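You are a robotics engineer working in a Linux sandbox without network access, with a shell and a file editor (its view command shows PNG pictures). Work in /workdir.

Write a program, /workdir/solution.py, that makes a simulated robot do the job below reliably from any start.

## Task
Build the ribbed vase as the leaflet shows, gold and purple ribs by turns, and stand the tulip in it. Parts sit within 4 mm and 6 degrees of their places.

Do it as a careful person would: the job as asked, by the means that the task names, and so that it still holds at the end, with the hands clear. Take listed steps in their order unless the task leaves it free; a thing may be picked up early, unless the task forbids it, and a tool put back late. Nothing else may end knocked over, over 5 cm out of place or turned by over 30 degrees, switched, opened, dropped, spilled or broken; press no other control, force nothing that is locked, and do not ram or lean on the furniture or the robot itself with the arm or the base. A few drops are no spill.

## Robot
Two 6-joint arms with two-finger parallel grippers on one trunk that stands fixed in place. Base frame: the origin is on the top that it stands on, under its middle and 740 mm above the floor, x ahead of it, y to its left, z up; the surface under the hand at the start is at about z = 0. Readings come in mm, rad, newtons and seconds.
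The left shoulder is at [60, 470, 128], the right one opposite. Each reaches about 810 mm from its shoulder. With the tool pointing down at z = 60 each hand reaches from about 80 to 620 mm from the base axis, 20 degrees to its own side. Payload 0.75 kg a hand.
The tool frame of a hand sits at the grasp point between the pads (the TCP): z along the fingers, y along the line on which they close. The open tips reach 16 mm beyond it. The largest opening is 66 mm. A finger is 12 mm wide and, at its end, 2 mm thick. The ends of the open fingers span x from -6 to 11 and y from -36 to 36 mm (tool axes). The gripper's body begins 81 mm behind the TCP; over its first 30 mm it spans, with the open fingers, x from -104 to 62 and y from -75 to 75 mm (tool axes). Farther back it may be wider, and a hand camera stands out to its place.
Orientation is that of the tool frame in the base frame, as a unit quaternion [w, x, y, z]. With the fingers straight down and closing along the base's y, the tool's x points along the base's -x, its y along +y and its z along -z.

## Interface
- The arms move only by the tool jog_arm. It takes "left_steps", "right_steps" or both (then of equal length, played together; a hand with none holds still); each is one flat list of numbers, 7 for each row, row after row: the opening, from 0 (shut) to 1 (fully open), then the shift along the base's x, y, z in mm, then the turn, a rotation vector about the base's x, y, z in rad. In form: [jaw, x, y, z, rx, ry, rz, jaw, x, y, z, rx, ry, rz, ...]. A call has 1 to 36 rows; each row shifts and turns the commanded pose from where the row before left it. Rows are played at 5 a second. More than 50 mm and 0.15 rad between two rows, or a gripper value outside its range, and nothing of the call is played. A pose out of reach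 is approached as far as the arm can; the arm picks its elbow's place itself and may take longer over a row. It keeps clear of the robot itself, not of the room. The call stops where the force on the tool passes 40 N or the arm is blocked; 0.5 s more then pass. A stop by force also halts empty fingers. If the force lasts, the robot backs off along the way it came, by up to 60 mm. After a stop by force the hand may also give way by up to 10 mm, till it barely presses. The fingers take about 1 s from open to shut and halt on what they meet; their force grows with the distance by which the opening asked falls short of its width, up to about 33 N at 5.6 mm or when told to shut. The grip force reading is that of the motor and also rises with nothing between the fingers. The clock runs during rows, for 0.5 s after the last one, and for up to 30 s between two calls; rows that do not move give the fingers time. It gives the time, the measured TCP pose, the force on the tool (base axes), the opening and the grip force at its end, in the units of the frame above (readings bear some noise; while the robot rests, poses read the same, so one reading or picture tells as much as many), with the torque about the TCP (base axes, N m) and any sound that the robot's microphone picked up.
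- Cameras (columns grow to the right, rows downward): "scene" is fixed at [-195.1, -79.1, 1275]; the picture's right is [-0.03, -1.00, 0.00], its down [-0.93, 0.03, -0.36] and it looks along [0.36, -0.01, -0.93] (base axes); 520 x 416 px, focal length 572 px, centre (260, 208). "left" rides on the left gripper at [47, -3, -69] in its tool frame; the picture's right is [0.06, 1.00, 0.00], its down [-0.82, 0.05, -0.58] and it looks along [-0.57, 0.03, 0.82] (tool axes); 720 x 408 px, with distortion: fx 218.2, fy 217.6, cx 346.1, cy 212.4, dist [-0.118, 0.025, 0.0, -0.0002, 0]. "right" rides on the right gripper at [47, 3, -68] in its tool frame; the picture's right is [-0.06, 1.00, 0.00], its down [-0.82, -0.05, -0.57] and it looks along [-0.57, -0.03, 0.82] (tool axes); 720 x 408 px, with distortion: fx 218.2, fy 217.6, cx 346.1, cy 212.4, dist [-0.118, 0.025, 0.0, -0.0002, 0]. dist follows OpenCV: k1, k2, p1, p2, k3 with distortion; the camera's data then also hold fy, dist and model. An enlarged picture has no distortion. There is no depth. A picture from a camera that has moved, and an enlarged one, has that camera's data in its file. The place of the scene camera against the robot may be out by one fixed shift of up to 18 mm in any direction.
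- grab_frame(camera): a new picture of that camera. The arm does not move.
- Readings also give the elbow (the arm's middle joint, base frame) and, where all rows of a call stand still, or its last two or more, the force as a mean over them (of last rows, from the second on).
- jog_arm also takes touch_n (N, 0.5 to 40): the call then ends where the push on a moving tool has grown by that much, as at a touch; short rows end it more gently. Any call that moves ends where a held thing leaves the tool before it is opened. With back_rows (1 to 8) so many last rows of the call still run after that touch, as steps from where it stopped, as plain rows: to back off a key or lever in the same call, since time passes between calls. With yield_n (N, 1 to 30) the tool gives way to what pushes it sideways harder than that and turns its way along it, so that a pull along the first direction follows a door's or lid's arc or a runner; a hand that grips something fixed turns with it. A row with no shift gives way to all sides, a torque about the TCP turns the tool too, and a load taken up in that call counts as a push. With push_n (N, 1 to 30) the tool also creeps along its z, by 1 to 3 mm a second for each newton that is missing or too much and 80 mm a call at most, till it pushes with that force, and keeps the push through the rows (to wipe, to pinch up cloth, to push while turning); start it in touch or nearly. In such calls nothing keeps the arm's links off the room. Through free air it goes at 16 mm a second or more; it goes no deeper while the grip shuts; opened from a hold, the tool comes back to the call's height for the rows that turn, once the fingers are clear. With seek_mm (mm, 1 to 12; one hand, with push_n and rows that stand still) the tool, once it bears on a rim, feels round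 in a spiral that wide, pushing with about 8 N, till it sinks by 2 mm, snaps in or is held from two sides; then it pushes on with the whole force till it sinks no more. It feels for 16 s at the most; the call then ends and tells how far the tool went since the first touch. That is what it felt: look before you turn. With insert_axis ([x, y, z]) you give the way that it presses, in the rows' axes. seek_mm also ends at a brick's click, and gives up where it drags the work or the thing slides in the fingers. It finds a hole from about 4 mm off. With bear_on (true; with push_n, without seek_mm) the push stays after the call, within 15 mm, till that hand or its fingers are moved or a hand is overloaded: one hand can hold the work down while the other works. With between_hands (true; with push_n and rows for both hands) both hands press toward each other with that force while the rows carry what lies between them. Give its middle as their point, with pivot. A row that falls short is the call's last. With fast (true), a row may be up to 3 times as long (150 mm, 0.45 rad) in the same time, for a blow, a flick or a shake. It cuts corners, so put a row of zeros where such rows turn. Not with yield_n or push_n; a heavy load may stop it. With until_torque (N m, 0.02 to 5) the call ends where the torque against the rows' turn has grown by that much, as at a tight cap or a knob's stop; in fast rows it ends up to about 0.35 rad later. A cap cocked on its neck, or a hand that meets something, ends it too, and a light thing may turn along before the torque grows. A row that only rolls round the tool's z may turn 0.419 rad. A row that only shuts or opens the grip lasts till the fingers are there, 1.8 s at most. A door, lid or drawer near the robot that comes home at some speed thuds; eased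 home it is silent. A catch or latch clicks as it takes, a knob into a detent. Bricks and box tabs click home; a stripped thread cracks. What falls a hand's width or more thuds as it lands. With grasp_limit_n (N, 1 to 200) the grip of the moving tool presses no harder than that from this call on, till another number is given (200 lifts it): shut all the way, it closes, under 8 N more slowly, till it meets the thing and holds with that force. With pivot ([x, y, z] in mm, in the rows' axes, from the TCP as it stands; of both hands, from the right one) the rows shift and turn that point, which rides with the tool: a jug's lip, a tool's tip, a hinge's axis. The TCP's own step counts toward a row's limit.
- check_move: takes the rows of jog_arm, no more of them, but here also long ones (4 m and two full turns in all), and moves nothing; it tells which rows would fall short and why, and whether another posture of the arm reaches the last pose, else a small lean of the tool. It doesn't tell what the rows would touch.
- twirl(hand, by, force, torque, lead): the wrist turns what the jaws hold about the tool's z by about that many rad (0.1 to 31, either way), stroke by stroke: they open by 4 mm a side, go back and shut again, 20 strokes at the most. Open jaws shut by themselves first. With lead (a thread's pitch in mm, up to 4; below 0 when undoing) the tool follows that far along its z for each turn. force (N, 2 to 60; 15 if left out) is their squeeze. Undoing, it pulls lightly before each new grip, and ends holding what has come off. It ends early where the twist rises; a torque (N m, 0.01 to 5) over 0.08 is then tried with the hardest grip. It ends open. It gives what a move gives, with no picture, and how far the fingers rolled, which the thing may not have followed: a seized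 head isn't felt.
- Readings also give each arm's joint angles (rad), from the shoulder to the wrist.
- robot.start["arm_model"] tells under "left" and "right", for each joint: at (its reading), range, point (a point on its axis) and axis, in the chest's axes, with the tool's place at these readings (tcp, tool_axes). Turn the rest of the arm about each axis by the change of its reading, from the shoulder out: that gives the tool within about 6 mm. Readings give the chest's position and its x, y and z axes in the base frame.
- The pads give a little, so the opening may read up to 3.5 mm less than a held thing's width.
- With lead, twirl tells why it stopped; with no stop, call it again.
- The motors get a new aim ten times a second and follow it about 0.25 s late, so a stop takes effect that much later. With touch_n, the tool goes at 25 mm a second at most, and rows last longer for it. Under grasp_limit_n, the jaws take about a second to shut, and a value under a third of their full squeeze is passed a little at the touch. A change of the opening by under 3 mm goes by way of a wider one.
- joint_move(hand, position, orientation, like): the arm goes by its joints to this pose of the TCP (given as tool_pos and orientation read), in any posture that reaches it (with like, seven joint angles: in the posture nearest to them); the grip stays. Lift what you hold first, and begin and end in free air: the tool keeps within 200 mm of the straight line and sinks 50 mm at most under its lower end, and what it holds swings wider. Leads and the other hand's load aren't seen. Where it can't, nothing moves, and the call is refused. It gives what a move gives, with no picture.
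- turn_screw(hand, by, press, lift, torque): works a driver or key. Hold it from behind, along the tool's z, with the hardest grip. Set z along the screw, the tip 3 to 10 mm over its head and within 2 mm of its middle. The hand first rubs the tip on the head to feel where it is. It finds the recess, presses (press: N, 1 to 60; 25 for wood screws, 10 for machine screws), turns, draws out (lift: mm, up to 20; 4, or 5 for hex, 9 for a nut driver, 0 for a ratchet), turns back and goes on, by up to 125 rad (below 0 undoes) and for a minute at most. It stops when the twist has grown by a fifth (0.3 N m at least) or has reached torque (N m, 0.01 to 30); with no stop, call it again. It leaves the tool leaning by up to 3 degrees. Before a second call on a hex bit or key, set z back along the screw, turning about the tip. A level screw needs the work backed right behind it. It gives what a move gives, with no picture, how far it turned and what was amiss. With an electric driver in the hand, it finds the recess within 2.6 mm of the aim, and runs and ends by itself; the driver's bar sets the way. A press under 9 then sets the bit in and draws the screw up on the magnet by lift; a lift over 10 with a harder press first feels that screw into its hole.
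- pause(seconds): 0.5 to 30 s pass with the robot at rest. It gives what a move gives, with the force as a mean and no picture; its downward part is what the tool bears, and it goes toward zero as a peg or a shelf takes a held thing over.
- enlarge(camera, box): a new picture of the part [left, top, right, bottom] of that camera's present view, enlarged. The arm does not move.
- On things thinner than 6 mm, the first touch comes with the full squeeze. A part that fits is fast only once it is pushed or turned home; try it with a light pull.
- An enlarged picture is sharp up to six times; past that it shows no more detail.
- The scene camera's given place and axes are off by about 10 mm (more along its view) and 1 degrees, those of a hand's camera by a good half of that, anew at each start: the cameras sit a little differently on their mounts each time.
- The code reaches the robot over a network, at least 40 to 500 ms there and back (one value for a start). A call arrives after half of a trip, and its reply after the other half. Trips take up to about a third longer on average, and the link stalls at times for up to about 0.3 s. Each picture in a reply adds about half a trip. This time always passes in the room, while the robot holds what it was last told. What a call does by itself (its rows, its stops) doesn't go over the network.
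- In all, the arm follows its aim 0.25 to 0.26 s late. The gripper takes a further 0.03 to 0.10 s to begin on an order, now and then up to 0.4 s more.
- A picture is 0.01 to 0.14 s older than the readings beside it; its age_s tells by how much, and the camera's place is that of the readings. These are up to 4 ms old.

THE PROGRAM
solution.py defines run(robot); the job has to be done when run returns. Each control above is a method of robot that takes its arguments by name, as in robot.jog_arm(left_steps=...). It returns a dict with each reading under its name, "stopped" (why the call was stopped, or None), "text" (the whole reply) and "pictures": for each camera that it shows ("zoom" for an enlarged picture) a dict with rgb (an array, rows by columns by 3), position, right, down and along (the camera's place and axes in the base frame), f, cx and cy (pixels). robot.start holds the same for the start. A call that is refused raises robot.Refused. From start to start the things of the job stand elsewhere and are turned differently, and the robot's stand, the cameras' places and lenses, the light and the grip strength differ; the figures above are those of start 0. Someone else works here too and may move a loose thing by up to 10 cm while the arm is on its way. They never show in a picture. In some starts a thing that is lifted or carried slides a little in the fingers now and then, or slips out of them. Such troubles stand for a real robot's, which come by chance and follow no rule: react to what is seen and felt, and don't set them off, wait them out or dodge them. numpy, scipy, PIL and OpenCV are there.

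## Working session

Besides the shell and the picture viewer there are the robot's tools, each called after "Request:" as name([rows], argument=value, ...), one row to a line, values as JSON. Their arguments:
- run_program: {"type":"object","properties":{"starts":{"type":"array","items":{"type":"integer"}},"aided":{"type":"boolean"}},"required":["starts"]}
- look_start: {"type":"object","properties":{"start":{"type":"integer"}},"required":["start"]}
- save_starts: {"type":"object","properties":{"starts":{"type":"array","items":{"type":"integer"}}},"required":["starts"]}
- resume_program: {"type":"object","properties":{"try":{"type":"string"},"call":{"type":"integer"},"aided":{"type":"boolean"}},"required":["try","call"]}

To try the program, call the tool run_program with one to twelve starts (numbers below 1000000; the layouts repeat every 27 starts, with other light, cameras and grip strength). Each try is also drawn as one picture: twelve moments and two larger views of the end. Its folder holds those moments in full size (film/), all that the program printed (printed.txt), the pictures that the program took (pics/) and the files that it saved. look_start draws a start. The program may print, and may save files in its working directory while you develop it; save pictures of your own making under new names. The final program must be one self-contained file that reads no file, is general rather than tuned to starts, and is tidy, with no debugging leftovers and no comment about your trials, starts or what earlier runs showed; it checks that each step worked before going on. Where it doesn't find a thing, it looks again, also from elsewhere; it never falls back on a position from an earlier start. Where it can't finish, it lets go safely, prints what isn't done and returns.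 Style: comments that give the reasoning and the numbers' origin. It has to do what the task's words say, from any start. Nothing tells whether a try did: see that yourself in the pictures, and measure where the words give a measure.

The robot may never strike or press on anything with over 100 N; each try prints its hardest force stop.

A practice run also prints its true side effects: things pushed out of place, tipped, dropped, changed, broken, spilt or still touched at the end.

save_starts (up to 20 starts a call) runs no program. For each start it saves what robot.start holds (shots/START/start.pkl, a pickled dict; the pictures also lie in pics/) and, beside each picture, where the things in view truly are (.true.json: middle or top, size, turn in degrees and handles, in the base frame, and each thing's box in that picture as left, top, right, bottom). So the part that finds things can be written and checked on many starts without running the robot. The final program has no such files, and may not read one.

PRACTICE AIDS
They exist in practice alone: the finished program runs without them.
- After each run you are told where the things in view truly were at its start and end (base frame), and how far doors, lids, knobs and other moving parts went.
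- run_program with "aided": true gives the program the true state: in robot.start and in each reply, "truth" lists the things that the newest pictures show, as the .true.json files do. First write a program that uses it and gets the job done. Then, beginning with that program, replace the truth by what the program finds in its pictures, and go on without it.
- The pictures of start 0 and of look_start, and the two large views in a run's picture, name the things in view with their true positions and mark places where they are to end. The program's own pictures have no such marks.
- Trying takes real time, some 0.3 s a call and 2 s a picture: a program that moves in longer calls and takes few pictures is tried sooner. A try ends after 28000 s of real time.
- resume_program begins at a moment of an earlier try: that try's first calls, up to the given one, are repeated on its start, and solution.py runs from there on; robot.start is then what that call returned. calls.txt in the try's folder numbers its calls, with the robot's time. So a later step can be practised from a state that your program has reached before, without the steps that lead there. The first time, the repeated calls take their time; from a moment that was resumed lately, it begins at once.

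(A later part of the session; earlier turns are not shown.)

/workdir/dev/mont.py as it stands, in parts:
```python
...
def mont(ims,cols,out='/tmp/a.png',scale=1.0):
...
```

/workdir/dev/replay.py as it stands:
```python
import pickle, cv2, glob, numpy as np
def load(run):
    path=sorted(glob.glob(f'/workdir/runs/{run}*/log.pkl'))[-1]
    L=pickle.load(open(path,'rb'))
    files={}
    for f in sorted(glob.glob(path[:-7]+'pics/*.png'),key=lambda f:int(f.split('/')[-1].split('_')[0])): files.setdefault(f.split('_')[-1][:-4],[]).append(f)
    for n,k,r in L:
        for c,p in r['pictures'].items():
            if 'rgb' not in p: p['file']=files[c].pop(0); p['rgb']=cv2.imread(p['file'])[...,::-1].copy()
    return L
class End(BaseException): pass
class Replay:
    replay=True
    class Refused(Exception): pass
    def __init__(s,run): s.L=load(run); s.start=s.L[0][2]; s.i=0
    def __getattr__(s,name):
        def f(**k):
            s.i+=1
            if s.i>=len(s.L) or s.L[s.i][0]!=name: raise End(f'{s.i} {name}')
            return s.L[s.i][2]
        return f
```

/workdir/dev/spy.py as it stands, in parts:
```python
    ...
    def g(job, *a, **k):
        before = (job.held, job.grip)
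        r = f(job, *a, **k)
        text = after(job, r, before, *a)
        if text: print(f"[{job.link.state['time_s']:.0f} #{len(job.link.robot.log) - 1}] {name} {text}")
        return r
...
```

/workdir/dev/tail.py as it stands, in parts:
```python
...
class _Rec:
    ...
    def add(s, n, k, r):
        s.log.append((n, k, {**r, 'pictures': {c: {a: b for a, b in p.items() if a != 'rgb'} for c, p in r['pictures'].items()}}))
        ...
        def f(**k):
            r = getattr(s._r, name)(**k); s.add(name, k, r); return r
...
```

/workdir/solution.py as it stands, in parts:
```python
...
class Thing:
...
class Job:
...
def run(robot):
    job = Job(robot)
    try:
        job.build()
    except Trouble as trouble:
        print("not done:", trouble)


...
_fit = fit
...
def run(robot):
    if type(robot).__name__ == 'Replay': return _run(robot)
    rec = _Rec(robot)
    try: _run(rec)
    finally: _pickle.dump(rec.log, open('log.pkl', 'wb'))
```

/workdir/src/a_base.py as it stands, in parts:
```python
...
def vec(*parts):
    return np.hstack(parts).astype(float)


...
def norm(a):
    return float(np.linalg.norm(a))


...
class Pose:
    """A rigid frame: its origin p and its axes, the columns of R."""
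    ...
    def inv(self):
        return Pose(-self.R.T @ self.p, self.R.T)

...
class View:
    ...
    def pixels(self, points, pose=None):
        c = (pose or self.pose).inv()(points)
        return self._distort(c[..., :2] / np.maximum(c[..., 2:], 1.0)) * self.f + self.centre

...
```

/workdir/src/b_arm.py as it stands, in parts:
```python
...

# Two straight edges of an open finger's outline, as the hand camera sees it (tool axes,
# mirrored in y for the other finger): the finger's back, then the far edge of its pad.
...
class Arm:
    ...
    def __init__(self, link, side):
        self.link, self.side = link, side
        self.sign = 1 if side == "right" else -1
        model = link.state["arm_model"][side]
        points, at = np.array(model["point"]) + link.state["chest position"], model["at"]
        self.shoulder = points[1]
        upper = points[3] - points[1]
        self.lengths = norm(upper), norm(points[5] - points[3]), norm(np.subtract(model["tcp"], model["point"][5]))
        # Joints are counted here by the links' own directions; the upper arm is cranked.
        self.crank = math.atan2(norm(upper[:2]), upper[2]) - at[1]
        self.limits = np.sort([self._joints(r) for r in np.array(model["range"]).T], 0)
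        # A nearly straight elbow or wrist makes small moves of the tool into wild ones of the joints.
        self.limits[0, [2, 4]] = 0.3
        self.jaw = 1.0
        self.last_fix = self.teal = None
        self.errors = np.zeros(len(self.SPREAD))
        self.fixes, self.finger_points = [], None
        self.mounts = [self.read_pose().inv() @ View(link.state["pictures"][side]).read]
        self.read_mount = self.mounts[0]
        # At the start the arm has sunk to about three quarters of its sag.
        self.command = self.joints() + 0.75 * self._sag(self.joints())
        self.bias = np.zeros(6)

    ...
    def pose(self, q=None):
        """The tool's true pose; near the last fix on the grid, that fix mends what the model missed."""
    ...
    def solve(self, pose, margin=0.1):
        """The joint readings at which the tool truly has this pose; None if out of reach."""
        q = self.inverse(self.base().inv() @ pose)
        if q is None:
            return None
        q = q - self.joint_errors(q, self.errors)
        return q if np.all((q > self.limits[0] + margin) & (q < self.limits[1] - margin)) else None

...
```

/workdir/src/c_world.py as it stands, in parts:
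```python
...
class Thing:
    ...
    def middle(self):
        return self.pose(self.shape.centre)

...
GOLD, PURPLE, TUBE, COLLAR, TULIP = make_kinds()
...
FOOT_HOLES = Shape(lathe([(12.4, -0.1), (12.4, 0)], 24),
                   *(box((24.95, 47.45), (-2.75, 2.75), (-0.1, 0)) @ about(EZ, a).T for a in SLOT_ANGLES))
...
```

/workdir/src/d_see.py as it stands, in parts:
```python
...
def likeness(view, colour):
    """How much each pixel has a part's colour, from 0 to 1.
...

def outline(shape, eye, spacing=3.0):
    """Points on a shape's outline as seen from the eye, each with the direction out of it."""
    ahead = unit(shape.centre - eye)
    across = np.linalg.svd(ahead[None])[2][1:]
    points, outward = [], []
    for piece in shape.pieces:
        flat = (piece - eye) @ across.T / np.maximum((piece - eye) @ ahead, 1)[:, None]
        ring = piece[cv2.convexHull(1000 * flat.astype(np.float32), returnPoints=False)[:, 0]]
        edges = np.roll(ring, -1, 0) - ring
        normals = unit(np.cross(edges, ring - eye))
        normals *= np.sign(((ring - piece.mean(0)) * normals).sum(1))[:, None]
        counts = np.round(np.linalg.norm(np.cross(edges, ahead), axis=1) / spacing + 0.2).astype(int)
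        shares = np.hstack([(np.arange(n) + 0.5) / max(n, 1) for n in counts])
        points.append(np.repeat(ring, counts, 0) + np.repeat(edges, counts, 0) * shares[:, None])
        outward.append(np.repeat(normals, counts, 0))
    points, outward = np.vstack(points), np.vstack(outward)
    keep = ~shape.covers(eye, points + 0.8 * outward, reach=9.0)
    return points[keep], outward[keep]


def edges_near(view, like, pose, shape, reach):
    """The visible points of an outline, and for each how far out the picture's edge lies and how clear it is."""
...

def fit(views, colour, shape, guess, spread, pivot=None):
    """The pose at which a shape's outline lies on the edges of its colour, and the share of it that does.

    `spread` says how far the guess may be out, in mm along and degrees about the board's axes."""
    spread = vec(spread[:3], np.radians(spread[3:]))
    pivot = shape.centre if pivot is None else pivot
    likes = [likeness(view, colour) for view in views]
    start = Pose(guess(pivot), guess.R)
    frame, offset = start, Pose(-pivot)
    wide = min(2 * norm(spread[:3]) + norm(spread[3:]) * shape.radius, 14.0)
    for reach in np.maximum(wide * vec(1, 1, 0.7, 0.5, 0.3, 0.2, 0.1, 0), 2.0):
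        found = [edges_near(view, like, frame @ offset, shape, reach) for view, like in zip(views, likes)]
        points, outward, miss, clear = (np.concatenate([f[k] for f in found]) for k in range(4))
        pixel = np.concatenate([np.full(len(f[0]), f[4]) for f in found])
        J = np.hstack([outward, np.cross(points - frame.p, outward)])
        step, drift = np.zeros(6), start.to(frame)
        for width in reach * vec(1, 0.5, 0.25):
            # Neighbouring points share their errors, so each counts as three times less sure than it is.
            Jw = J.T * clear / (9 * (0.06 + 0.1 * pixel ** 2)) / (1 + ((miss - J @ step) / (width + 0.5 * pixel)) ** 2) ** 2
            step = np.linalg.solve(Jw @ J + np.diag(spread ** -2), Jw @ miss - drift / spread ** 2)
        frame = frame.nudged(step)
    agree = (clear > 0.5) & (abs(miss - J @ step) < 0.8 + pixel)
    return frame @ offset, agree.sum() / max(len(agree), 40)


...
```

View /workdir/runs/018_start3/film.png

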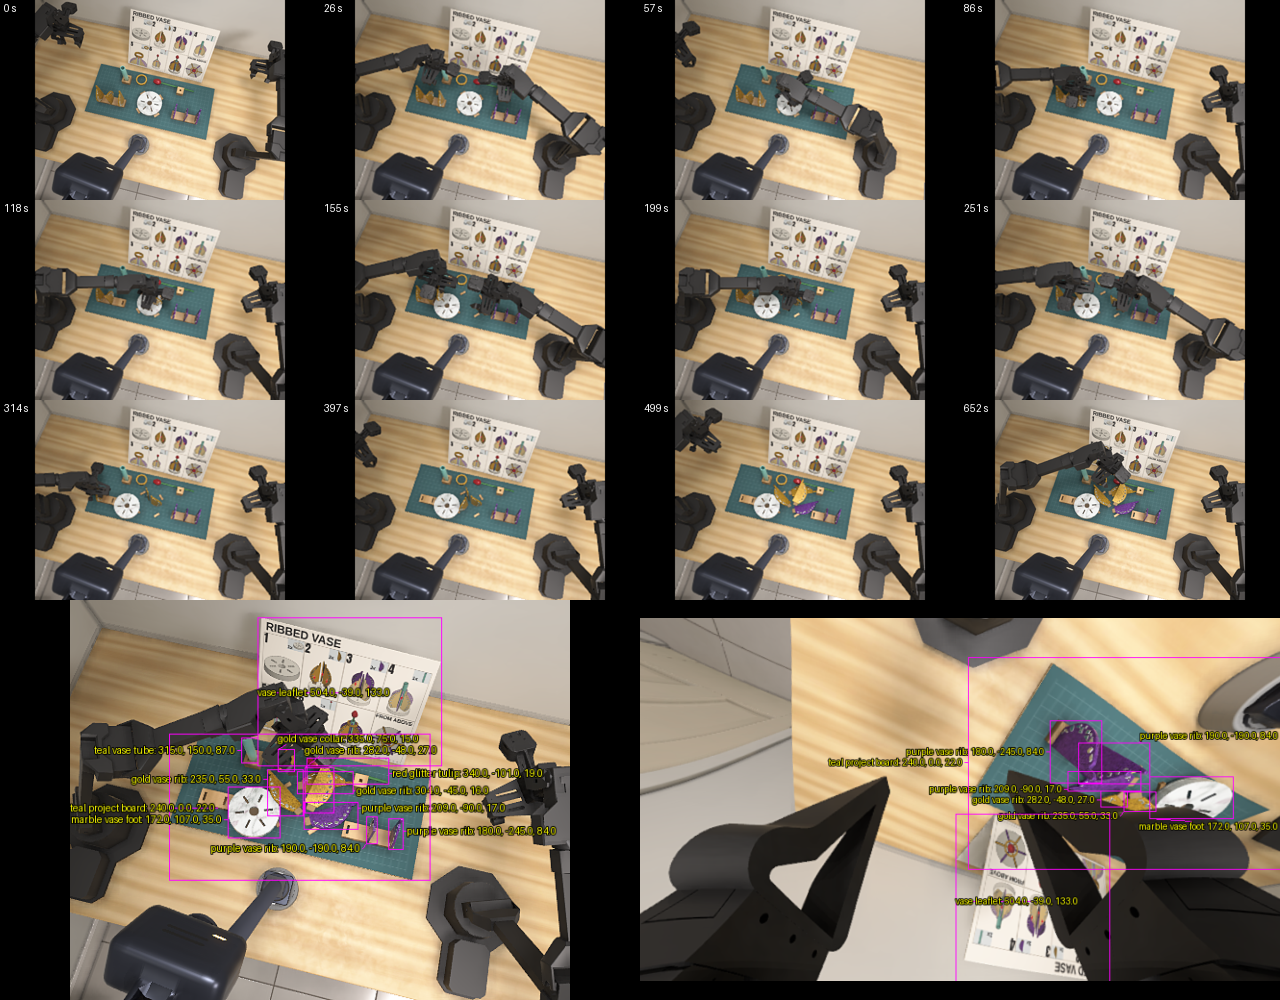

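```bash
cd /workdir && head -22 runs/018_start3/printed.txt; ls runs/018_start3/pics | tr '\n' ' '; ls runs/018_start3/film; sed -n 20,75p runs/018_start3/calls.txt | cut -c1-150
```

```text
[37 #18] survey fixes [6, 5] leaflet [200.   0.   0.] est [121.2  76.8  13.6] err [ 1.2  1.8 -1.4] tilt 0/0 yaw -1/8 | est [124.7 -89.   18.3] err [ 1.7 12.  -0.7] tilt 93/86 yaw 174/179[0.91, 0.79, 0.79, 0.53]
[57 #22] find_foot [ 0.  0. 30.] [0. 0. 0.] [0.0]
[57 #22] choose gold rib 1 left>270 score -1 at [ 0.  0. 60.] drop 0
[92 #34] take gap 5.5 [0.94] slip [ 0.1  0.1  0.1 -0.1 -0.  -0. ]
[110 #41] measure_grip est [-47.  108.4 249. ] err [-2.  -1.6  2. ] tilt 1/0 yaw -177/-180 tip moved [-1.5  1.4 -1.2] turned [-0.7  0.7 -2.7] [0.81]
[142 #55] lower False est [ -1.2 -57.2 113.1] err [ 0.8 -1.2  9.1] tilt 1/1 yaw -90/-92 force [2.2, -7.3, -1.3]
the gold rib 1 did not go in
[162 #62] measure_grip est [-44.3 107.9 235. ] err [-2.3 -3.1  3. ] tilt 3/4 yaw -177/177 tip moved [-2.   0.4  7.6] turned [-0.2 -2.7 -2.9] [0.85]
[207 #85] lower True est [  0.8 -39.   84.3] err [ 2.8 -3.   2.3] tilt 0/1 yaw -90/-96 force [-0.7, 0.8, -2.0]
[216 #89] let_go est [ -0.  -41.2  88. ] err [ 1.  -4.2  7. ] tilt 0/0 yaw -90/-96
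[216 #89] choose gold rib 2 left>30 score -0 at [ 0.  0. 60.] drop 0
[239 #100] take gap 5.6 [0.97] slip [-0.1  0.6 -0.3  0.1  0.2 -0.2]
[258 #107] measure_grip est [-35.8 110.2 250.5] err [-1.8 -0.8  0.5] tilt 1/0 yaw 0/0 tip moved [-2.9  0.5 -0.3] turned [-0.3 -1.1 -0.5] [0.87]
[285 #121] lower True est [35.9 16.9 83.2] err [-1.1 -1.1 -0.8] tilt 0/1 yaw 30/30 force [1.6, -2.6, 2.5]
[295 #125] let_go est [35.7 20.6 88. ] err [-2.3  0.6  7. ] tilt 0/0 yaw 30/30
[295 #125] choose gold rib 3 left>150 score -0 at [ 0.  0. 60.] drop 0
[322 #136] take gap 5.8 [1.0] slip [-0.8 -0.2 -0.8  0.1 -0.1  0.1]
[341 #143] measure_grip est [-44.6 110.5 245.1] err [-1.6  0.5  1.1] tilt 1/1 yaw -179/-179 tip moved [1.9 1.  3.6] turned [-0.1  1.2 -0.5] [0.94]
[366 #156] lower True est [-35.5  19.1  84.7] err [-0.5  0.1  0.7] tilt 0/0 yaw 150/150 force [1.6, -3.7, 1.7]
[375 #160] let_go est [-35.7  20.6  88. ] err [-2.7 -0.4  7. ] tilt 0/1 yaw 150/150
[375 #160] choose purple rib 1 right>210 score -2 at [ 0.  0. 60.] drop 0
[423 #173] take gap 5.5 [0.71] slip [ 0.3  0.6  0.2 -0.  -0.1 -0.2]
000_left.json 000_left.png 000_right.json 000_right.png 000_scene.json 000_scene.png 003_left.json 003_left.png 004_right.json 004_right.png 007_left.json 007_left.png 008_right.json 008_right.png 011_left.json 011_left.png 012_right.json 012_right.png 015_left.json 015_left.png 016_right.json 016_right.png 019_left.json 019_left.png 020_right.json 020_right.png 022_left.json 022_left.png 023_right.json 023_right.png 029_right.json 029_right.png 030_zoom.json 030_zoom.png 035_left.json 035_left.png 036_zoom.json 036_zoom.png 049_left.json 049_left.png 050_zoom.json 050_zoom.png 053_right.json 053_right.png 054_zoom.json 054_zoom.png 060_left.json 060_left.png 076_left.json 076_left.png 077_zoom.json 077_zoom.png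 080_right.json 080_right.png 081_zoom.json 081_zoom.png 086_left.json 086_left.png 117_left.json 117_left.png 118_zoom.json 118_zoom.png 129_left.json 129_left.png 130_zoom.json 130_zoom.png 133_right.json 133_right.png 134_zoom.json 134_zoom.png 138_left.json 138_left.png 159_left.json 159_left.png 160_zoom.json 160_zoom.png 170_left.json 170_left.png 171_zoom.json 171_zoom.png 174_right.json 174_right.png 175_zoom.json 175_zoom.png 179_left.json 179_left.png 200_right.json 200_right.png 201_zoom.json 201_zoom.png 212_right.json 212_right.png 213_zoom.json 213_zoom.png 215_left.json 215_left.png 216_zoom.json 216_zoom.png 221_right.json 221_right.png 241_left.json 241_left.png 242_zoom.json 242_zoom.png 244_left.json 244_left.png 245_zoom.json 245_zoom.png 247_left.json 247_left.png 248_zoom.json 248_zoom.png 251_left.json 251_left.png 252_zoom.json 252_zoom.png 254_left.json 254_left.png 255_zoom.json 255_zoom.png 257_left.json 257_left.png 258_zoom.json 258_zoom.png 260_left.json 260_left.png 261_zoom.json 261_zoom.png 264_left.json 264_left.png 265_zoom.json 265_zoom.png 267_left.json 267_left.png 268_zoom.json 268_zoom.png 270_left.json 270_left.png 271_zoom.json 271_zoom.png 274_left.json 274_left.png 275_zoom.json 275_zoom.png 277_left.json 277_left.png 278_zoom.json 278_zoom.png 280_left.json 280_left.png 281_zoom.json 281_zoom.png 283_left.json 283_left.png 284_zoom.json 284_zoom.png 286_left.json 286_left.png 287_zoom.json 287_zoom.png 00_0s.png
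01_26s.png
02_57s.png
03_86s.png
04_118s.png
05_155s.png
06_199s.png
07_251s.png
08_314s.png
09_397s.png
10_499s.png
11_652s.png
20 57.4 s jog_arm
21 57.5 s grab_frame
22 57.8 s enlarge
23 66.0 s jog_arm
24 73.8 s jog_arm
25 73.9 s grab_frame
26 74.2 s enlarge
27 76.5 s jog_arm
28 80.4 s jog_arm
29 82.4 s jog_arm
30 84.3 s jog_arm
31 85.9 s jog_arm
32 87.3 s jog_arm
33 89.9 s jog_arm
34 92.1 s jog_arm
35 95.8 s jog_arm
36 95.8 s grab_frame
37 96.1 s enlarge
38 103.1 s jog_arm
39 103.2 s grab_frame
40 103.5 s enlarge
41 109.8 s jog_arm
42 115.4 s jog_arm
43 117.8 s jog_arm
44 118.1 s grab_frame
45 120.3 s jog_arm
46 122.1 s jog_arm
47 123.9 s jog_arm
48 125.8 s jog_arm
49 127.4 s jog_arm
50 129.8 s jog_arm
51 131.6 s jog_arm
52 134.1 s jog_arm
53 136.5 s jog_arm
54 139.0 s jog_arm
55 141.5 s jog_arm
56 147.3 s jog_arm
57 147.4 s grab_frame
58 147.7 s enlarge
59 154.7 s jog_arm
60 154.8 s grab_frame
61 155.1 s enlarge
62 161.5 s jog_arm
63 167.2 s jog_arm
64 169.6 s jog_arm
65 169.7 s grab_frame
66 171.7 s jog_arm
67 173.3 s jog_arm
68 174.9 s jog_arm
69 176.5 s jog_arm
70 178.7 s jog_arm
71 180.7 s jog_arm
72 182.5 s jog_arm
73 184.1 s jog_arm
74 185.8 s jog_arm
75 187.3 s jog_arm
```

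```bash
cd /workdir && cat > dev/calls.py <<'E'
# usage: calls.py run side from to [thing]
import sys,pickle,glob,numpy as np
np.set_printoptions(precision=1,suppress=True,linewidth=220)
L=pickle.load(open(sorted(glob.glob(f'/workdir/runs/{sys.argv[1]}*/log.pkl'))[-1],'rb')); h=sys.argv[2]
for i in range(int(sys.argv[3]),min(int(sys.argv[4])+1,len(L))):
    n,k,r=L[i]; st=k.get(h+'_steps')
    s=f"{i} {r.get('time_s',0):.0f} {n[:4]}"
    if st: a=np.array(st).reshape(-1,7); s+=f" n{len(a)} d{a[:,1:4].sum(0)}"
    if h+'_tool_pos' in r and n=='jog_arm': s+=f" p{np.array(r[h+'_tool_pos'])} F{np.array(r[h+'_wrist_force'])} g{r[h+'_finger_gap']}"
    if r.get('stopped'): s+=' STOP '+r['stopped']
    for key in r:
        if 'sound' in key or 'heard' in key: s+=f' {key}={r[key]}'
    for t in r.get('truth') or []:
        if any(w in t['name'] for w in sys.argv[5:]) and (t['centre'][2]>86 or 'rib' not in t['name'] or t['tilt']>2): s+=f" | {t['name'][:6]} {np.array(t['centre'],int)} {t['yaw']:.0f} {t['tilt']}"
    print(s)
E
python3 dev/calls.py 018_start3 left 41 60 foot "gold vase rib"; python3 dev/calls.py 018_start5 right 39 55 foot "gold vase rib";  python3 dev/calls.py 018_start5 left 76 94 foot "gold vase rib"; python3 - <<'E'
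import pickle
L=pickle.load(open('/workdir/runs/018_start3/log.pkl','rb'))
for i in (52,53,54,56): print(L[i][2]['text'][:700],'\n')
E
```

```text
41 110 jog_ p[173.4 106.1 250.8] F[ 0.  -0.8 -0.6] g5.5 | gold v [170 110 247] -180 0 | marble [215   0  19] -90 0
42 115 jog_ n23 d[  40.8 -164.4 -117.8] p[213.  -56.4 128. ] F[-0.7 -1.3 -0.7] g5.5 | gold v [214 -60 117] -93 1 | marble [215   0  19] -90 0
43 118 jog_ n9 d[ 0.  18.  -8.2] p[211.9 -36.  114.3] F[-1.4  1.5 -2.8] g5.5 | gold v [213 -39 103] -93 1 | marble [215   0  19] -90 0
44 0 grab | gold v [213 -39 103] -93 1 | marble [215   0  19] -90 0
45 120 jog_ n6 d[ 0.5 -0.2 -8.3] p[213.5 -37.1 113.6] F[ 1.8 -3.5  1.4] g5.5 | gold v [215 -40 102] -93 0 | marble [215   0  19] -90 0
46 122 jog_ n6 d[-0.3  0.2 -2.4] p[213.2 -37.3 111.4] F[ 0.6  1.8 -2.2] g5.5 | gold v [215 -41 100] -92 0 | marble [215   0  19] -90 0
47 124 jog_ n5 d[-0.2  0.3 -1.4] p[212.1 -36.3 113.5] F[-0.2  4.1  0.4] g5.5 | gold v [213 -40 102] -93 1 | marble [215   1  19] -90 0
48 126 jog_ n6 d[ 0.1  0.3 -2.4] p[212.8 -37.5 110.8] F[-1.9  4.9  0.5] g5.5 | gold v [214 -41 100] -92 0 | marble [215   1  19] -90 0
49 127 jog_ n5 d[-0.   0.4 -1.1] p[213.1 -37.3 110.7] F[-1.4  1.6  1.5] g5.5 | gold v [214 -41 100] -92 0 | marble [215   1  19] -90 0
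50 130 jog_ n9 d[-0.1  0.2 -7.5] p[212.5 -36.9 102.7] F[-1.   0.4  0.7] g5.5 | gold v [214 -40  92] -92 0 | marble [215   1  19] -90 0
51 132 jog_ n6 d[ 0.  -0.1 -3. ] p[212.5 -36.9 102.2] F[ 1.2 -5.   4.5] g5.5 | gold v [214 -40  91] -92 0 | marble [215   1  19] -91 0
52 134 jog_ n9 d[-0.1 -1.  -2.7] p[212.6 -37.3  99.2] F[-0.9  3.2  1.2] g5.5 | gold v [214 -41  88] -92 0 | marble [215   1  19] -91 0
53 136 jog_ n9 d[ 0.  -0.3 -3. ] p[212.8 -37.4  99.2] F[-1.1  1.9  7.2] g5.5 | gold v [214 -41  88] -92 0 | marble [215   1  19] -91 0
54 139 jog_ n9 d[-0.1  0.1 24.7] p[212.5 -36.2 111. ] F[ 1.3 -0.4 -4. ] g5.5 | gold v [214 -39 100] -92 1 | marble [215   2  26] -91 5
55 142 jog_ n9 d[ -0.2 -16.4   6.8] p[211.4 -52.7 115.1] F[ 2.2 -7.3 -1.3] g5.5 | gold v [213 -56 104] -92 1 | marble [213 -14  29] -92 5
56 147 jog_ n24 d[-38.  163.5 121.4] p[176.5 106.6 239.8] F[ 1.4 -4.5 -3.5] g5.5 | gold v [173 111 230] 178 4 | marble [206 111 147] 178 13
57 0 grab | gold v [173 111 230] 178 4 | marble [206 111 147] 178 13
58 0 enla | gold v [173 111 230] 178 4 | marble [206 111 147] 178 13
59 155 jog_ p[176.5 106.8 240.7] F[ 1.1 -4.  -2.2] g5.5 | gold v [173 111 231] 177 4 | marble [172 107  35] 170 7
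60 0 grab | gold v [173 111 231] 177 4 | marble [172 107  35] 170 7
39 110 jog_ p[ 248.9 -211.8  249.5] F[ 1.  -0.4  0.7] g5.9 | gold v [ 240 -208  246] -180 1 | marble [ 215 -100   19] -90 0
40 116 jog_ n24 d[ -28.9   57.6 -124.3] p[ 219.1 -155.8  124. ] F[3.2 4.6 0.8] g5.9 | gold v [ 216 -159  120] -89 1 | marble [ 215 -100   19] -90 0
41 118 jog_ n8 d[ 0.1 17.5 -4.9] p[ 217.4 -141.1  117.5] F[-3.1 -7.1 -4.6] g5.9 | gold v [ 214 -144  114] -89 1 | marble [ 215 -100   19] -90 0
42 0 grab | gold v [ 214 -144  114] -89 1 | marble [ 215 -100   19] -90 0
43 121 jog_ n6 d[ 1.1  0.6 -5.2] p[ 221.4 -138.8  114.6] F[-3.  -4.3 -1.8] g5.9 | gold v [ 218 -142  111] -89 1 | marble [ 215 -100   19] -90 0
44 123 jog_ n6 d[-0.9 -0.3 -4.1] p[ 220.8 -139.6  110.9] F[ 0.2 -0.1  0.7] g5.9 | gold v [ 217 -142  107] -89 1 | marble [ 215 -100   19] -90 0
45 125 jog_ n5 d[-0.6 -0.  -0.5] p[ 219.7 -138.7  110.7] F[2.1 4.7 1.6] g5.9 | gold v [ 216 -142  107] -89 1 | marble [ 215 -100   19] -90 0
46 127 jog_ n5 d[-0.1 -0.4 -0.4] p[ 219.4 -139.3  109.6] F[2.5 5.9 1.8] g5.9 | gold v [ 216 -142  106] -89 1 | marble [ 215 -100   19] -90 0
47 129 jog_ n8 d[ 0.  -0.  -6.5] p[ 219.  -139.2  103.6] F[-1.6 -1.4 -3.1] g5.9 | gold v [ 216 -142  100] -89 1 | marble [ 215 -100   19] -90 0
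48 132 jog_ n9 d[-0.5  0.7 -5.7] p[ 219.1 -138.6   99.3] F[-1.8 -1.9 -0.3] g5.9 | gold v [ 216 -142   96] -89 1 | marble [ 215 -100   19] -90 0
49 134 jog_ n9 d[ 0.7  1.  -4.3] p[ 219.2 -138.4   94.1] F[1.4 3.8 2.6] g5.9 | gold v [ 216 -141   91] -89 1 | marble [ 215 -100   19] -90 0
50 137 jog_ n9 d[-0.2 -0.  -5.3] p[ 219.3 -138.3   91.4] F[-1.9 -2.   3.7] g5.9 | gold v [ 216 -141   88] -89 1 | marble [ 215 -100   19] -90 0
51 139 jog_ n7 d[ 0.2  0.2 -0.9] p[ 219.5 -138.    91.3] F[-1.4  0.   9.3] g6.0 | gold v [ 216 -141   88] -89 1 | marble [ 215 -100   19] -90 0
52 141 jog_ n5 d[ 0.  -0.   4.1] p[ 219.6 -138.    91.3] F[1.7 3.2 4.8] g6.0 | gold v [ 216 -141   88] -89 1 | marble [ 215 -100   19] -90 0
53 142 jog_ n2 d[0. 0. 0.] p[ 219.4 -137.8   91.3] F[-1.6 -0.7  0.2] g16.8 | gold v [ 215 -141   88] -89 0 | marble [ 215 -100   19] -90 0
54 145 jog_ n9 d[ 0.  -0.7 20.1] p[ 219.5 -138.3  109.1] F[-0.4 -0.4 -1.9] g16.8 | gold v [ 215 -141   88] -89 0 | marble [ 215 -100   19] -90 0
55 149 jog_ n14 d[ 0.3 -3.1 66.3] p[ 222.  -141.3  175.3] F[2.5 3.9 0.7] g16.8 | gold v [ 215 -141   88] -89 0 | marble [ 215 -100   19] -90 0
76 212 jog_ n23 d[  35.8 -120.1 -127.8] p[217.5 -36.5 120.8] F[-3.   8.  -2.6] g5.7 | gold v [ 215 -141   88] -89 0 | gold v [214 -39 121] 85 1 | marble [ 215 -100   19] -90 0
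77 214 jog_ n9 d[  0.1 -18.1  -6.6] p[217.4 -54.5 113.8] F[-2.   2.3 -0.3] g5.7 | gold v [ 215 -141   88] -89 0 | gold v [214 -57 114] 85 1 | marble [ 215 -100   19] -90 0
78 0 grab | gold v [ 215 -141   88] -89 0 | gold v [214 -57 114] 85 1 | marble [ 215 -100   19] -90 0
79 217 jog_ n7 d[-0.6  0.1 -6.9] p[216.6 -53.3 106.7] F[-1.9  1.8 -0.6] g5.7 | gold v [ 215 -141   88] -89 0 | gold v [213 -56 107] 85 1 | marble [ 215 -100   19] -90 0
80 219 jog_ n6 d[ 0.1 -0.6 -4. ] p[217.  -55.1 103.1] F[ 2.9 -4.6  2.2] g5.7 | gold v [ 215 -141   88] -89 0 | gold v [214 -58 103] 85 1 | marble [ 215 -100   19] -90 0
81 221 jog_ n5 d[-0.1  0.3 -0.4] p[216.5 -54.5 102.8] F[-0.6  0.8 -0.1] g5.7 | gold v [ 215 -141   88] -89 0 | gold v [213 -57 103] 85 1 | marble [ 215 -100   19] -90 0
82 223 jog_ n8 d[ 0.1 -0.2 -6.8] p[217.3 -56.9 102.6] F[ 1.6 -5.1  6.3] g5.8 | gold v [ 215 -141   88] -89 0 | gold v [214 -60 103] 85 2 | marble [ 215 -100   19] -90 0
83 226 jog_ n10 d[-0.  -0.1 -3. ] p[216.9 -57.7 102.5] F[-2.5  4.1  1.7] g5.8 | gold v [ 215 -141   88] -89 0 | gold v [214 -60 103] 85 2 | marble [ 215 -100   19] -90 0
84 228 jog_ n6 d[ 0.   0.4 10. ] p[217.8 -56.5 107.5] F[0.  2.8 0.7] g5.7 | gold v [ 215 -141   88] -89 0 | gold v [214 -60 108] 85 2 | marble [ 215 -100   19] -90 0
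85 230 jog_ n6 d[-0.  -0.  -0.5] p[217.6 -54.9 104.6] F[-3.   4.8 -0.2] g5.7 | gold v [ 215 -141   88] -89 0 | gold v [214 -58 105] 84 3 | marble [ 215 -100   19] -90 0
86 232 jog_ n5 d[-0.4  0.2 -1.1] p[218.2 -54.2 102.8] F[ 1.7 -3.6  2.3] g5.7 | gold v [ 215 -141   88] -89 0 | gold v [215 -57 103] 85 3 | marble [ 215 -100   19] -90 0
87 233 jog_ n5 d[-0.7 -0.1 -0.3] p[217.8 -54.2 102.9] F[-3.2  8.5 -1.7] g5.7 | gold v [ 215 -141   88] -89 0 | gold v [214 -57 104] 85 3 | marble [ 215 -100   19] -90 0
88 235 jog_ n5 d[-0.5 -0.1 -0.3] p[215.9 -54.3 102.8] F[-2.4  6.3 -1.3] g5.7 | gold v [ 215 -141   88] -89 0 | gold v [213 -57 104] 85 3 | marble [ 215 -100   19] -90 0
89 237 jog_ n5 d[ 0.4 -0.  -0.3] p[216.4 -55.4 102.8] F[-3.1  5.1 -1.2] g5.7 | gold v [ 215 -141   88] -89 0 | gold v [213 -58 103] 85 2 | marble [ 215 -100   19] -90 0
90 239 jog_ n8 d[ 0.1  0.2 -6.8] p[216.7 -56.5 102.7] F[-0.9  6.1  4. ] g5.8 | gold v [ 215 -141   88] -89 0 | gold v [213 -60 103] 85 2 | marble [ 215 -100   19] -90 0
91 242 jog_ n10 d[-0.  -0.1 -3. ] p[216.8 -57.5 102.6] F[ 2.  -3.9  8.5] g5.8 | gold v [ 215 -141   88] -89 0 | gold v [214 -60 103] 85 2 | marble [ 215 -100   19] -90 0
92 244 jog_ n6 d[ 0.   0.4 10. ] p[216.9 -53.9 103.2] F[-2.2  3.8  0. ] g5.8 | gold v [ 215 -141   88] -89 0 | gold v [214 -57 104] 84 3 | marble [ 215 -100   19] -90 0
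93 246 jog_ n7 d[0.4 0.9 9. ] p[218.6 -53.6 107.3] F[ 4.2 -8.2  1.8] g5.8 | gold v [ 215 -141   88] -89 0 | gold v [215 -57 108] 85 4 | marble [ 215 -100   19] -90 0
94 249 jog_ n9 d[-0.5 17.4  5.2] p[216.6 -35.2 109.3] F[ 1.7 -0.5 -2.1] g5.7 | gold v [ 215 -141   88] -89 0 | gold v [213 -38 110] 85 4 | marble [ 215 -100   19] -90 0
time_s: 134.1
left_tool_pos: [212.6, -37.3, 99.2]
left_orientation: [0.103, 0.708, 0.69, -0.11]
left_wrist_force: [-0.9, 3.2, 1.2]
left_torque: [-0.24, -0.15, 0.13]
left_finger_gap: 5.5
left_finger_force: 33.4
left_joint angles: [1.236, 0.456, 0.0, 1.389, 0.131, 1.021, -0.415]
left_elbow: [118.5, 295.8, 369.7]
right_tool_pos: [229.0, -420.1, 290.3]
right_orientation: [0.001, -0.258, 0.966, -0.002]
right_wrist_force: [0.1, -0.5, -1.0]
right_torque: [-0.05, -0.01, 0.01]
right_finger_gap: 66.1
right_finger_force: 0.2
right_joint angles: [0.293, -0.578, 0.0, 1.885, -0.005, 1.833, -0.232]
right_elbow: [-48.7, -502.7, 412.6]
left joints allow a turn about the tool's z of: [2.618, -3.491]
chest pos 

time_s: 136.5
left_tool_pos: [212.8, -37.4, 99.2]
left_orientation: [0.104, 0.708, 0.69, -0.111]
left_wrist_force: [-1.1, 1.9, 7.2]
left_torque: [0.07, -0.06, 0.09]
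left_finger_gap: 5.5
left_finger_force: 33.1
left_joint angles: [1.236, 0.456, 0.0, 1.391, 0.133, 1.016, -0.415]
left_elbow: [118.5, 295.8, 369.7]
right_tool_pos: [229.0, -420.0, 290.3]
right_orientation: [0.001, -0.258, 0.966, -0.002]
right_wrist_force: [0.0, -0.9, -0.2]
right_torque: [-0.02, 0.05, 0.03]
right_finger_gap: 66.1
right_finger_force: 0.1
right_joint angles: [0.293, -0.578, 0.0, 1.885, -0.005, 1.833, -0.232]
right_elbow: [-48.7, -502.7, 412.6]
left joints allow a turn about the tool's z of: [2.618, -3.491]
chest posi 

time_s: 139.0
left_tool_pos: [212.5, -36.2, 111.0]
left_orientation: [0.094, 0.71, 0.69, -0.104]
left_wrist_force: [1.3, -0.4, -4.0]
left_torque: [-0.1, -0.1, -0.04]
left_finger_gap: 5.5
left_finger_force: 33.4
left_joint angles: [1.237, 0.456, 0.0, 1.346, 0.122, 1.086, -0.405]
left_elbow: [118.5, 295.8, 369.7]
right_tool_pos: [229.0, -420.0, 290.3]
right_orientation: [0.001, -0.258, 0.966, -0.002]
right_wrist_force: [0.6, -0.4, 0.2]
right_torque: [-0.03, -0.03, 0.03]
right_finger_gap: 66.1
right_finger_force: 0.0
right_joint angles: [0.293, -0.578, 0.0, 1.885, -0.005, 1.833, -0.232]
right_elbow: [-48.7, -502.7, 412.6]
left joints allow a turn about the tool's z of: [2.618, -3.316]
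chest pos 

time_s: 147.3
left_tool_pos: [176.5, 106.6, 239.8]
left_orientation: [0.001, 0.99, -0.015, -0.14]
left_wrist_force: [1.4, -4.5, -3.5]
left_torque: [0.05, 0.16, -0.04]
left_finger_gap: 5.5
left_finger_force: 33.4
left_joint angles: [1.129, 0.148, 0.0, 1.372, 0.255, 1.744, -2.014]
left_elbow: [102.9, 379.7, 415.2]
right_tool_pos: [229.1, -420.0, 290.3]
right_orientation: [0.001, -0.258, 0.966, -0.002]
right_wrist_force: [-0.4, -0.1, -0.5]
right_torque: [-0.04, 0.01, 0.01]
right_finger_gap: 66.1
right_finger_force: 0.1
right_joint angles: [0.293, -0.578, 0.0, 1.885, -0.005, 1.833, -0.232]
right_elbow: [-48.7, -502.7, 412.6]
left joints allow a turn about the tool's z of: [1.047, -5.061]
chest p 
```

```bash
cd /workdir && ls runs/018_start5; cat dev/mont.py; cat > dev/redo.py <<'E'
# replays a run with the solution that made it and dumps every fit: redo.py run
import sys,glob,pickle,os; sys.path.insert(0,'/workdir/dev')
from replay import *
run_=sys.argv[1]; folder=sorted(glob.glob(f'/workdir/runs/{run_}*/log.pkl'))[-1][:-7]
src=open(folder+'solution.py').read().split('# ======================= development only')[0]
exec(src)
rb=Replay(run_); FITS=[]; _fit=fit; JOB=[]
_init=Job.__init__
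def init(s,r): _init(s,r); JOB.append(s)
Job.__init__=init
def fit(views,colour,shape,guess,spread,pivot=None):
    r=_fit(views,colour,shape,guess,spread,pivot); j=JOB[0]
    FITS.append(dict(i=rb.i,by=sys._getframe(1).f_code.co_name,views=[(v,list(Thing(b.shape,b.pose) for b in v.blockers)) for v in views],colour=colour,guess=guess,spread=spread,pivot=pivot,result=r,truth=j.link.state.get('truth'),
                     grip=j.grip,holder=j.holder and j.holder.side,errors=[a.errors.copy() for a in j.arms]))
    return r
try: run(rb)
except End as e: print('end',e)
pickle.dump(FITS,open(folder+'fits.pkl','wb')); print(len(FITS),'fits')
E
ls runs/018_start5/solution.py || for r in runs/018_*; do cp solution.py $r/; done; (OMP_NUM_THREADS=1 python3 dev/redo.py 018_start5 & OMP_NUM_THREADS=1 python3 dev/redo.py 018_start3; wait) | grep -v "the "
```

```text
calls.txt
film
film.png
log.pkl
pics
printed.txt
solution.py
import cv2,numpy as np,sys
def mont(ims,cols,out='/tmp/a.png',scale=1.0):
    h=max(i.shape[0] for i in ims); w=max(i.shape[1] for i in ims)
    rows=(len(ims)+cols-1)//cols
    M=np.zeros((rows*h,cols*w,3),np.uint8)
    for k,i in enumerate(ims):
        if i.ndim==2: i=np.dstack([i]*3)
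        M[k//cols*h:k//cols*h+i.shape[0],k%cols*w:k%cols*w+i.shape[1]]=i
    if scale!=1: M=cv2.resize(M,None,fx=scale,fy=scale,interpolation=cv2.INTER_AREA if scale<1 else cv2.INTER_CUBIC)
    cv2.imwrite(out,M)
if __name__=='__main__':
    mont([cv2.imread(f) for f in sys.argv[3:]],int(sys.argv[1]),scale=float(sys.argv[2]))
runs/018_start5/solution.py
33 fits
52 fits
```

```bash
cd /workdir && cat >> dev/env.py <<'E'
def fits(run):
    F=pickle.load(open(sorted(glob.glob(f'/workdir/runs/{run}*/fits.pkl'))[-1],'rb'))
    return F
def kind_of(colour): return {k.colour:k for k in (GOLD,PURPLE,TUBE,COLLAR,TULIP)}.get(colour)
def views_in(f):
    for v,b in f['views']: v.blockers=b
    return [v for v,b in f['views']]
def draw(v,colour,shape,pose,like=False):
    L=likeness(v,colour)
    im=np.ascontiguousarray(v.rgb[...,::-1]) if not like else np.dstack([(L*255).astype(np.uint8)]*3)
    im=im.copy(); pts,out,miss,clear,px=edges_near(v,L,pose,shape,3.0)
    for p,m,c in zip(v.pixels(pts),miss,clear):
        cv2.circle(im,(int(round(p[0])),int(round(p[1]))),1,(0,255,0) if c>.5 and abs(m)<.8+px else (0,0,255) if c>.5 else (255,128,0),-1)
    return im
E
cat > /tmp/s.py <<'E'
exec(open('/workdir/dev/env.py').read())
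import os
if os.path.exists('/tmp/a.png'): os.remove('/tmp/a.png')
ims=[]
for spec in sys.argv[1:]:
    run,i=spec.split(':'); f=[f for f in fits(run) if f['i']==int(i)]; f=max(f,key=lambda f:f['result'][1])
    k=kind_of(f['colour'])
    for v in views_in(f):
        print(spec,v.fixed,v.whole.fixed if hasattr(v,'whole') else '',v.pose.p,v.f[0])
        for l in (False,True): ims.append(draw(v,f['colour'],k.face if k else FOOT_HOLES,f['result'][0],l))
mont(ims,2,scale=1)
E
python3 /tmp/s.py 018_start5:75
```

```text
018_start5:75 True True [ 42.9 177.5 281.4] 211.1
018_start5:75 False True [-32.5 -70.  308.4] 503.0
```

View /tmp/a.png

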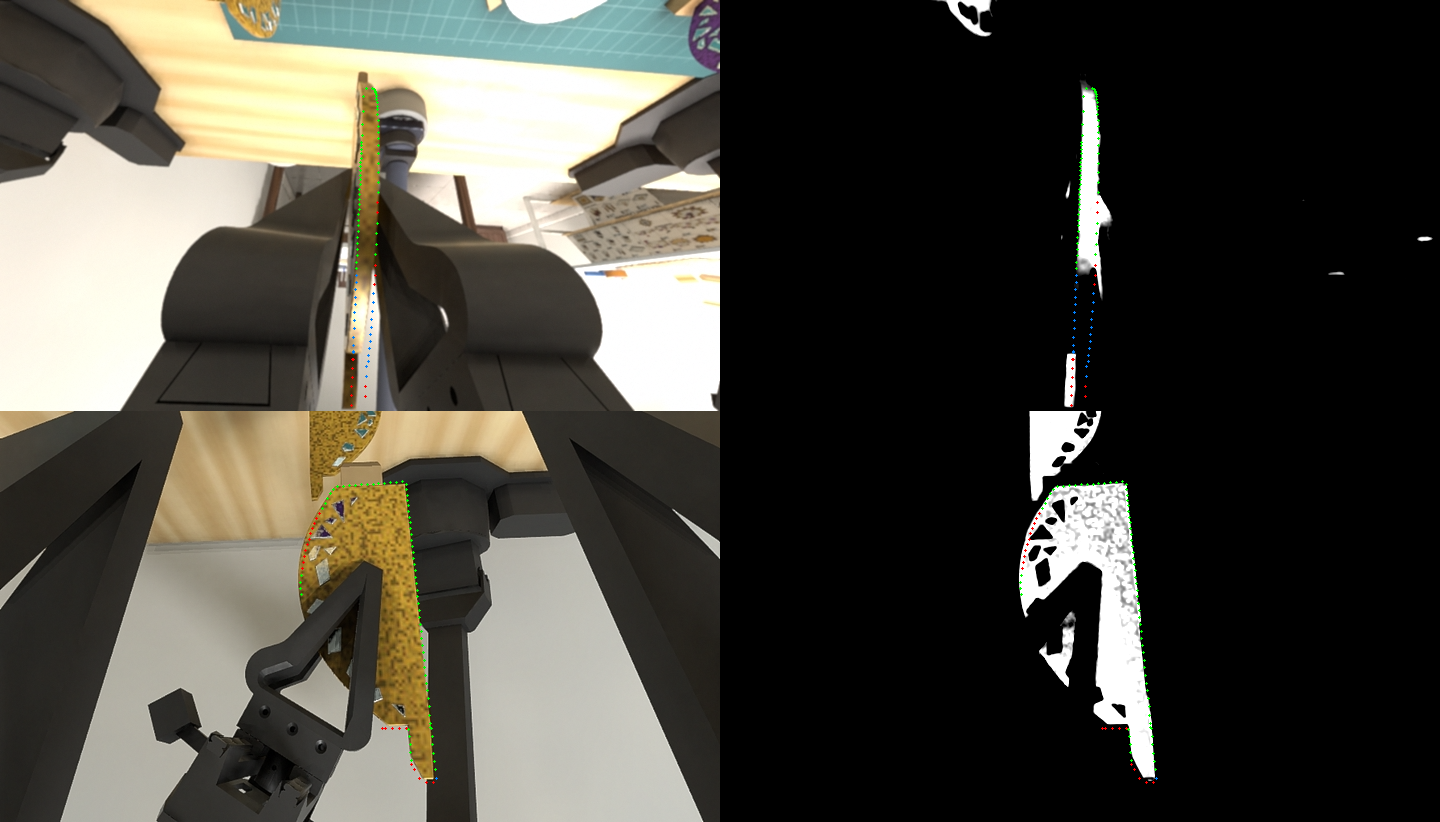

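```bash
cd /workdir && python3 - <<'E'
p='src/d_see.py'; s=open(p).read()
s=s.replace('''def fit(views, colour, shape, guess, spread, pivot=None):''','''def fit(views, colour, shape, guess, spread, pivot=None):''')
s=s.replace('''    `spread` says how far the guess may be out, in mm along and degrees about the board's axes."""
    spread = vec(spread[:3], np.radians(spread[3:]))
    pivot = shape.centre if pivot is None else pivot
    likes = [likeness(view, colour) for view in views]
    start = Pose(guess(pivot), guess.R)
    frame, offset = start, Pose(-pivot)
''','''    `spread` says how far the guess may be out, in mm along and degrees about the axes of the
    `pivot` frame; without one, those of the board at the shape's middle."""
    spread = vec(spread[:3], np.radians(spread[3:]))
    frame = start = pivot or Pose(guess(shape.centre))
    offset, axes = start.inv() @ guess, np.kron(np.eye(2), start.R)
    prior = axes @ np.diag(spread ** -2) @ axes.T
    likes = [likeness(view, colour) for view in views]
    if colour in ("gold", "purple"):
        likes = [filled(like, 16 * view.f[0] / norm(start.p - view.pose.p)) for view, like in zip(views, likes)]
''')
s=s.replace("step = np.linalg.solve(Jw @ J + np.diag(spread ** -2), Jw @ miss - drift / spread ** 2)","step = np.linalg.solve(Jw @ J + prior, Jw @ miss - prior @ drift)")
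s=s.replace('''def outline(shape''','''def filled(like, size):
    """A likeness without its holes of under `size` pixels across: the ribs are set with bits of mirror."""
    _, labels, stats, _ = cv2.connectedComponentsWithStats((like < 0.4).astype(np.uint8), connectivity=4)
    small = stats[:, 2:4].max(1) < size
    small[0] = False
    return np.maximum(like, ndi.binary_dilation(small[labels]))


def outline(shape''')
open(p,'w').write(s)
E
cat > /tmp/t.py <<'E'
exec(open('/workdir/dev/env.py').read())
ims=[]; R=[]
for run,F in (('018_start3',vec(215,0,0)),('018_start5',vec(215,-100,0))):
    seen=set()
    for f in fits(run):
        if f['by']!='measure_grip' or f['i'] in seen: continue
        seen.add(f['i']); vs=views_in(f); k=kind_of(f['colour']); tool=vs[0].tool; g=f['guess']
        t=max([t for t in f['truth'] if 'rib' in t['name']],key=lambda t:t['centre'][2]); c=vec(t['centre'])-F
        p,sh=fit(vs[1:],k.colour,k.face,g,(4,.5,4,.5,5,.5),tool)
        print(run,f['i'],f['holder'],'guess err',g(k.shape.centre)-c,'new err',p(k.shape.centre)-c,'share %.2f'%sh,'tool y/rx/rz',(tool.inv()@p).inv().p[1].round(1),np.degrees(np.arcsin((tool.R.T@p.R)[[2,0],1])),'yaw %.1f/%d'%(math.degrees(math.atan2(p.R[1,0],p.R[0,0])),t['yaw']),'tilt %.1f/%d'%(math.degrees(math.acos(p.R[2,2])),t['tilt']),[v.whole.fixed for v in vs])
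        ims.append(draw(vs[1],k.colour,k.face,p)[:,200:520])
        pts,out,miss,clear,px=edges_near(vs[1],filled(likeness(vs[1],k.colour),30),p,k.face,3.0)
        R+= [vec(p.inv()(a),m) for a,m,cl in zip(pts,miss,clear) if cl>.5]
mont(ims[:8],4)
R=np.array(R)
for name,m in (('straight',R[:,0]<-22),('bottom',(R[:,2]<.1)&(R[:,0]>-22)),('shoulder',(abs(R[:,2]-112)<.1)&(R[:,0]>-13)),('hornside',(R[:,2]>112.5)&(R[:,2]<125)&(R[:,0]>-14)),('hornslope',(R[:,2]>125)&(R[:,2]<130.9)&(R[:,0]>-22)),('horntop',R[:,2]>130.9)): print(name,m.sum(),np.percentile(R[m,3],[25,50,75]) if m.any() else '')
for z in range(0,112,8):
    m=(R[:,0]>-3)&(R[:,2]>z+.1)&(R[:,2]<z+7.9); print(z,m.sum(),np.percentile(R[m,3],[25,50,75]) if m.any() else '')
E
rm -f /tmp/a.png; python3 /tmp/t.py
```

```text
018_start3 41 left guess err [ 0.9  1.  -1.2] new err [-1.1  0.9 -0.1] share 0.69 tool y/rx/rz 0.0 [-0.2  0. ] yaw 179.8/-180 tilt 0.7/0 [True, True]
018_start3 62 left guess err [-0.7 -1.1  6.9] new err [-1.2 -1.1  0.1] share 0.69 tool y/rx/rz -1.4 [-0.7  2.7] yaw -180.0/177 tilt 3.6/4 [True, True]
018_start3 107 left guess err [0.8 0.1 0.4] new err [-0.7 -0.1  0.7] share 0.77 tool y/rx/rz 0.7 [ 0.1 -0.2] yaw -0.3/0 tilt 1.0/0 [True, True]
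018_start3 143 left guess err [-0.6 -0.8  4.5] new err [-0.8 -0.9  1.6] share 1.00 tool y/rx/rz -0.3 [ 0. -0.] yaw -179.6/-179 tilt 1.3/1 [True, True]
018_start3 180 right guess err [-2.5  0.1 -0.9] new err [-1.4  0.5  0.1] share 0.83 tool y/rx/rz 1.0 [0.1 0.2] yaw 179.3/179 tilt 0.4/0 [True, True]
018_start5 39 right guess err [-1.1 -1.2 -0.5] new err [ 0.3 -1.2 -0.4] share 1.00 tool y/rx/rz -0.3 [-0.3  0.2] yaw 179.5/-180 tilt 0.6/1 [True, True]
018_start5 75 left guess err [ 1.1  0.9 -1.2] new err [-1.6  0.7  0.6] share 0.88 tool y/rx/rz -0.2 [0.1 0.1] yaw -0.1/-1 tilt 0.7/0 [True, True]
018_start5 101 left guess err [ 0.9  3.  -0.4] new err [ 0.1  2.9 -2.3] share 0.79 tool y/rx/rz 2.7 [ 3.4 -3.1] yaw 180.0/175 tilt 3.5/4 [True, True]
018_start5 123 left guess err [-0.5  1.1  2.9] new err [-0.9  0.8 -0.5] share 0.89 tool y/rx/rz 0.4 [ 1.3 -0.6] yaw -179.7/179 tilt 1.1/1 [True, True]
018_start5 174 left guess err [-1.6  1.4 -4.4] new err [-1.8  1.3 -2.7] share 0.88 tool y/rx/rz 1.6 [ 4.7 -2.6] yaw -179.7/175 tilt 0.5/2 [True, True]
straight 343 [-0.   0.1  0.2]
bottom 107 [-0.3 -0.1  0.1]
shoulder 20 [0.3 0.8 1.8]
hornside 20 [-1.1 -1.  -0.9]
hornslope 10 [-1.  -0.7 -0.4]
horntop 15 [-0.3  0.4  1.8]
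0 21 [-0.1  0.2  0.4]
8 26 [0.3 0.5 0.9]
16 28 [0.6 1.1 1.5]
24 30 [1.1 1.4 1.8]
32 23 [0.5 1.1 1.6]
40 23 [0.6 1.  1.6]
48 30 [0.  0.6 1.1]
56 11 [0.1 0.7 1.5]
64 18 [-0.4  0.   1. ]
72 13 [-0.3 -0.1  0.1]
80 7 [-0.8 -0.7 -0.5]
88 4 [-0.6 -0.4 -0.2]
96 0 
104 5 [-0.9 -0.4 -0.4]
```

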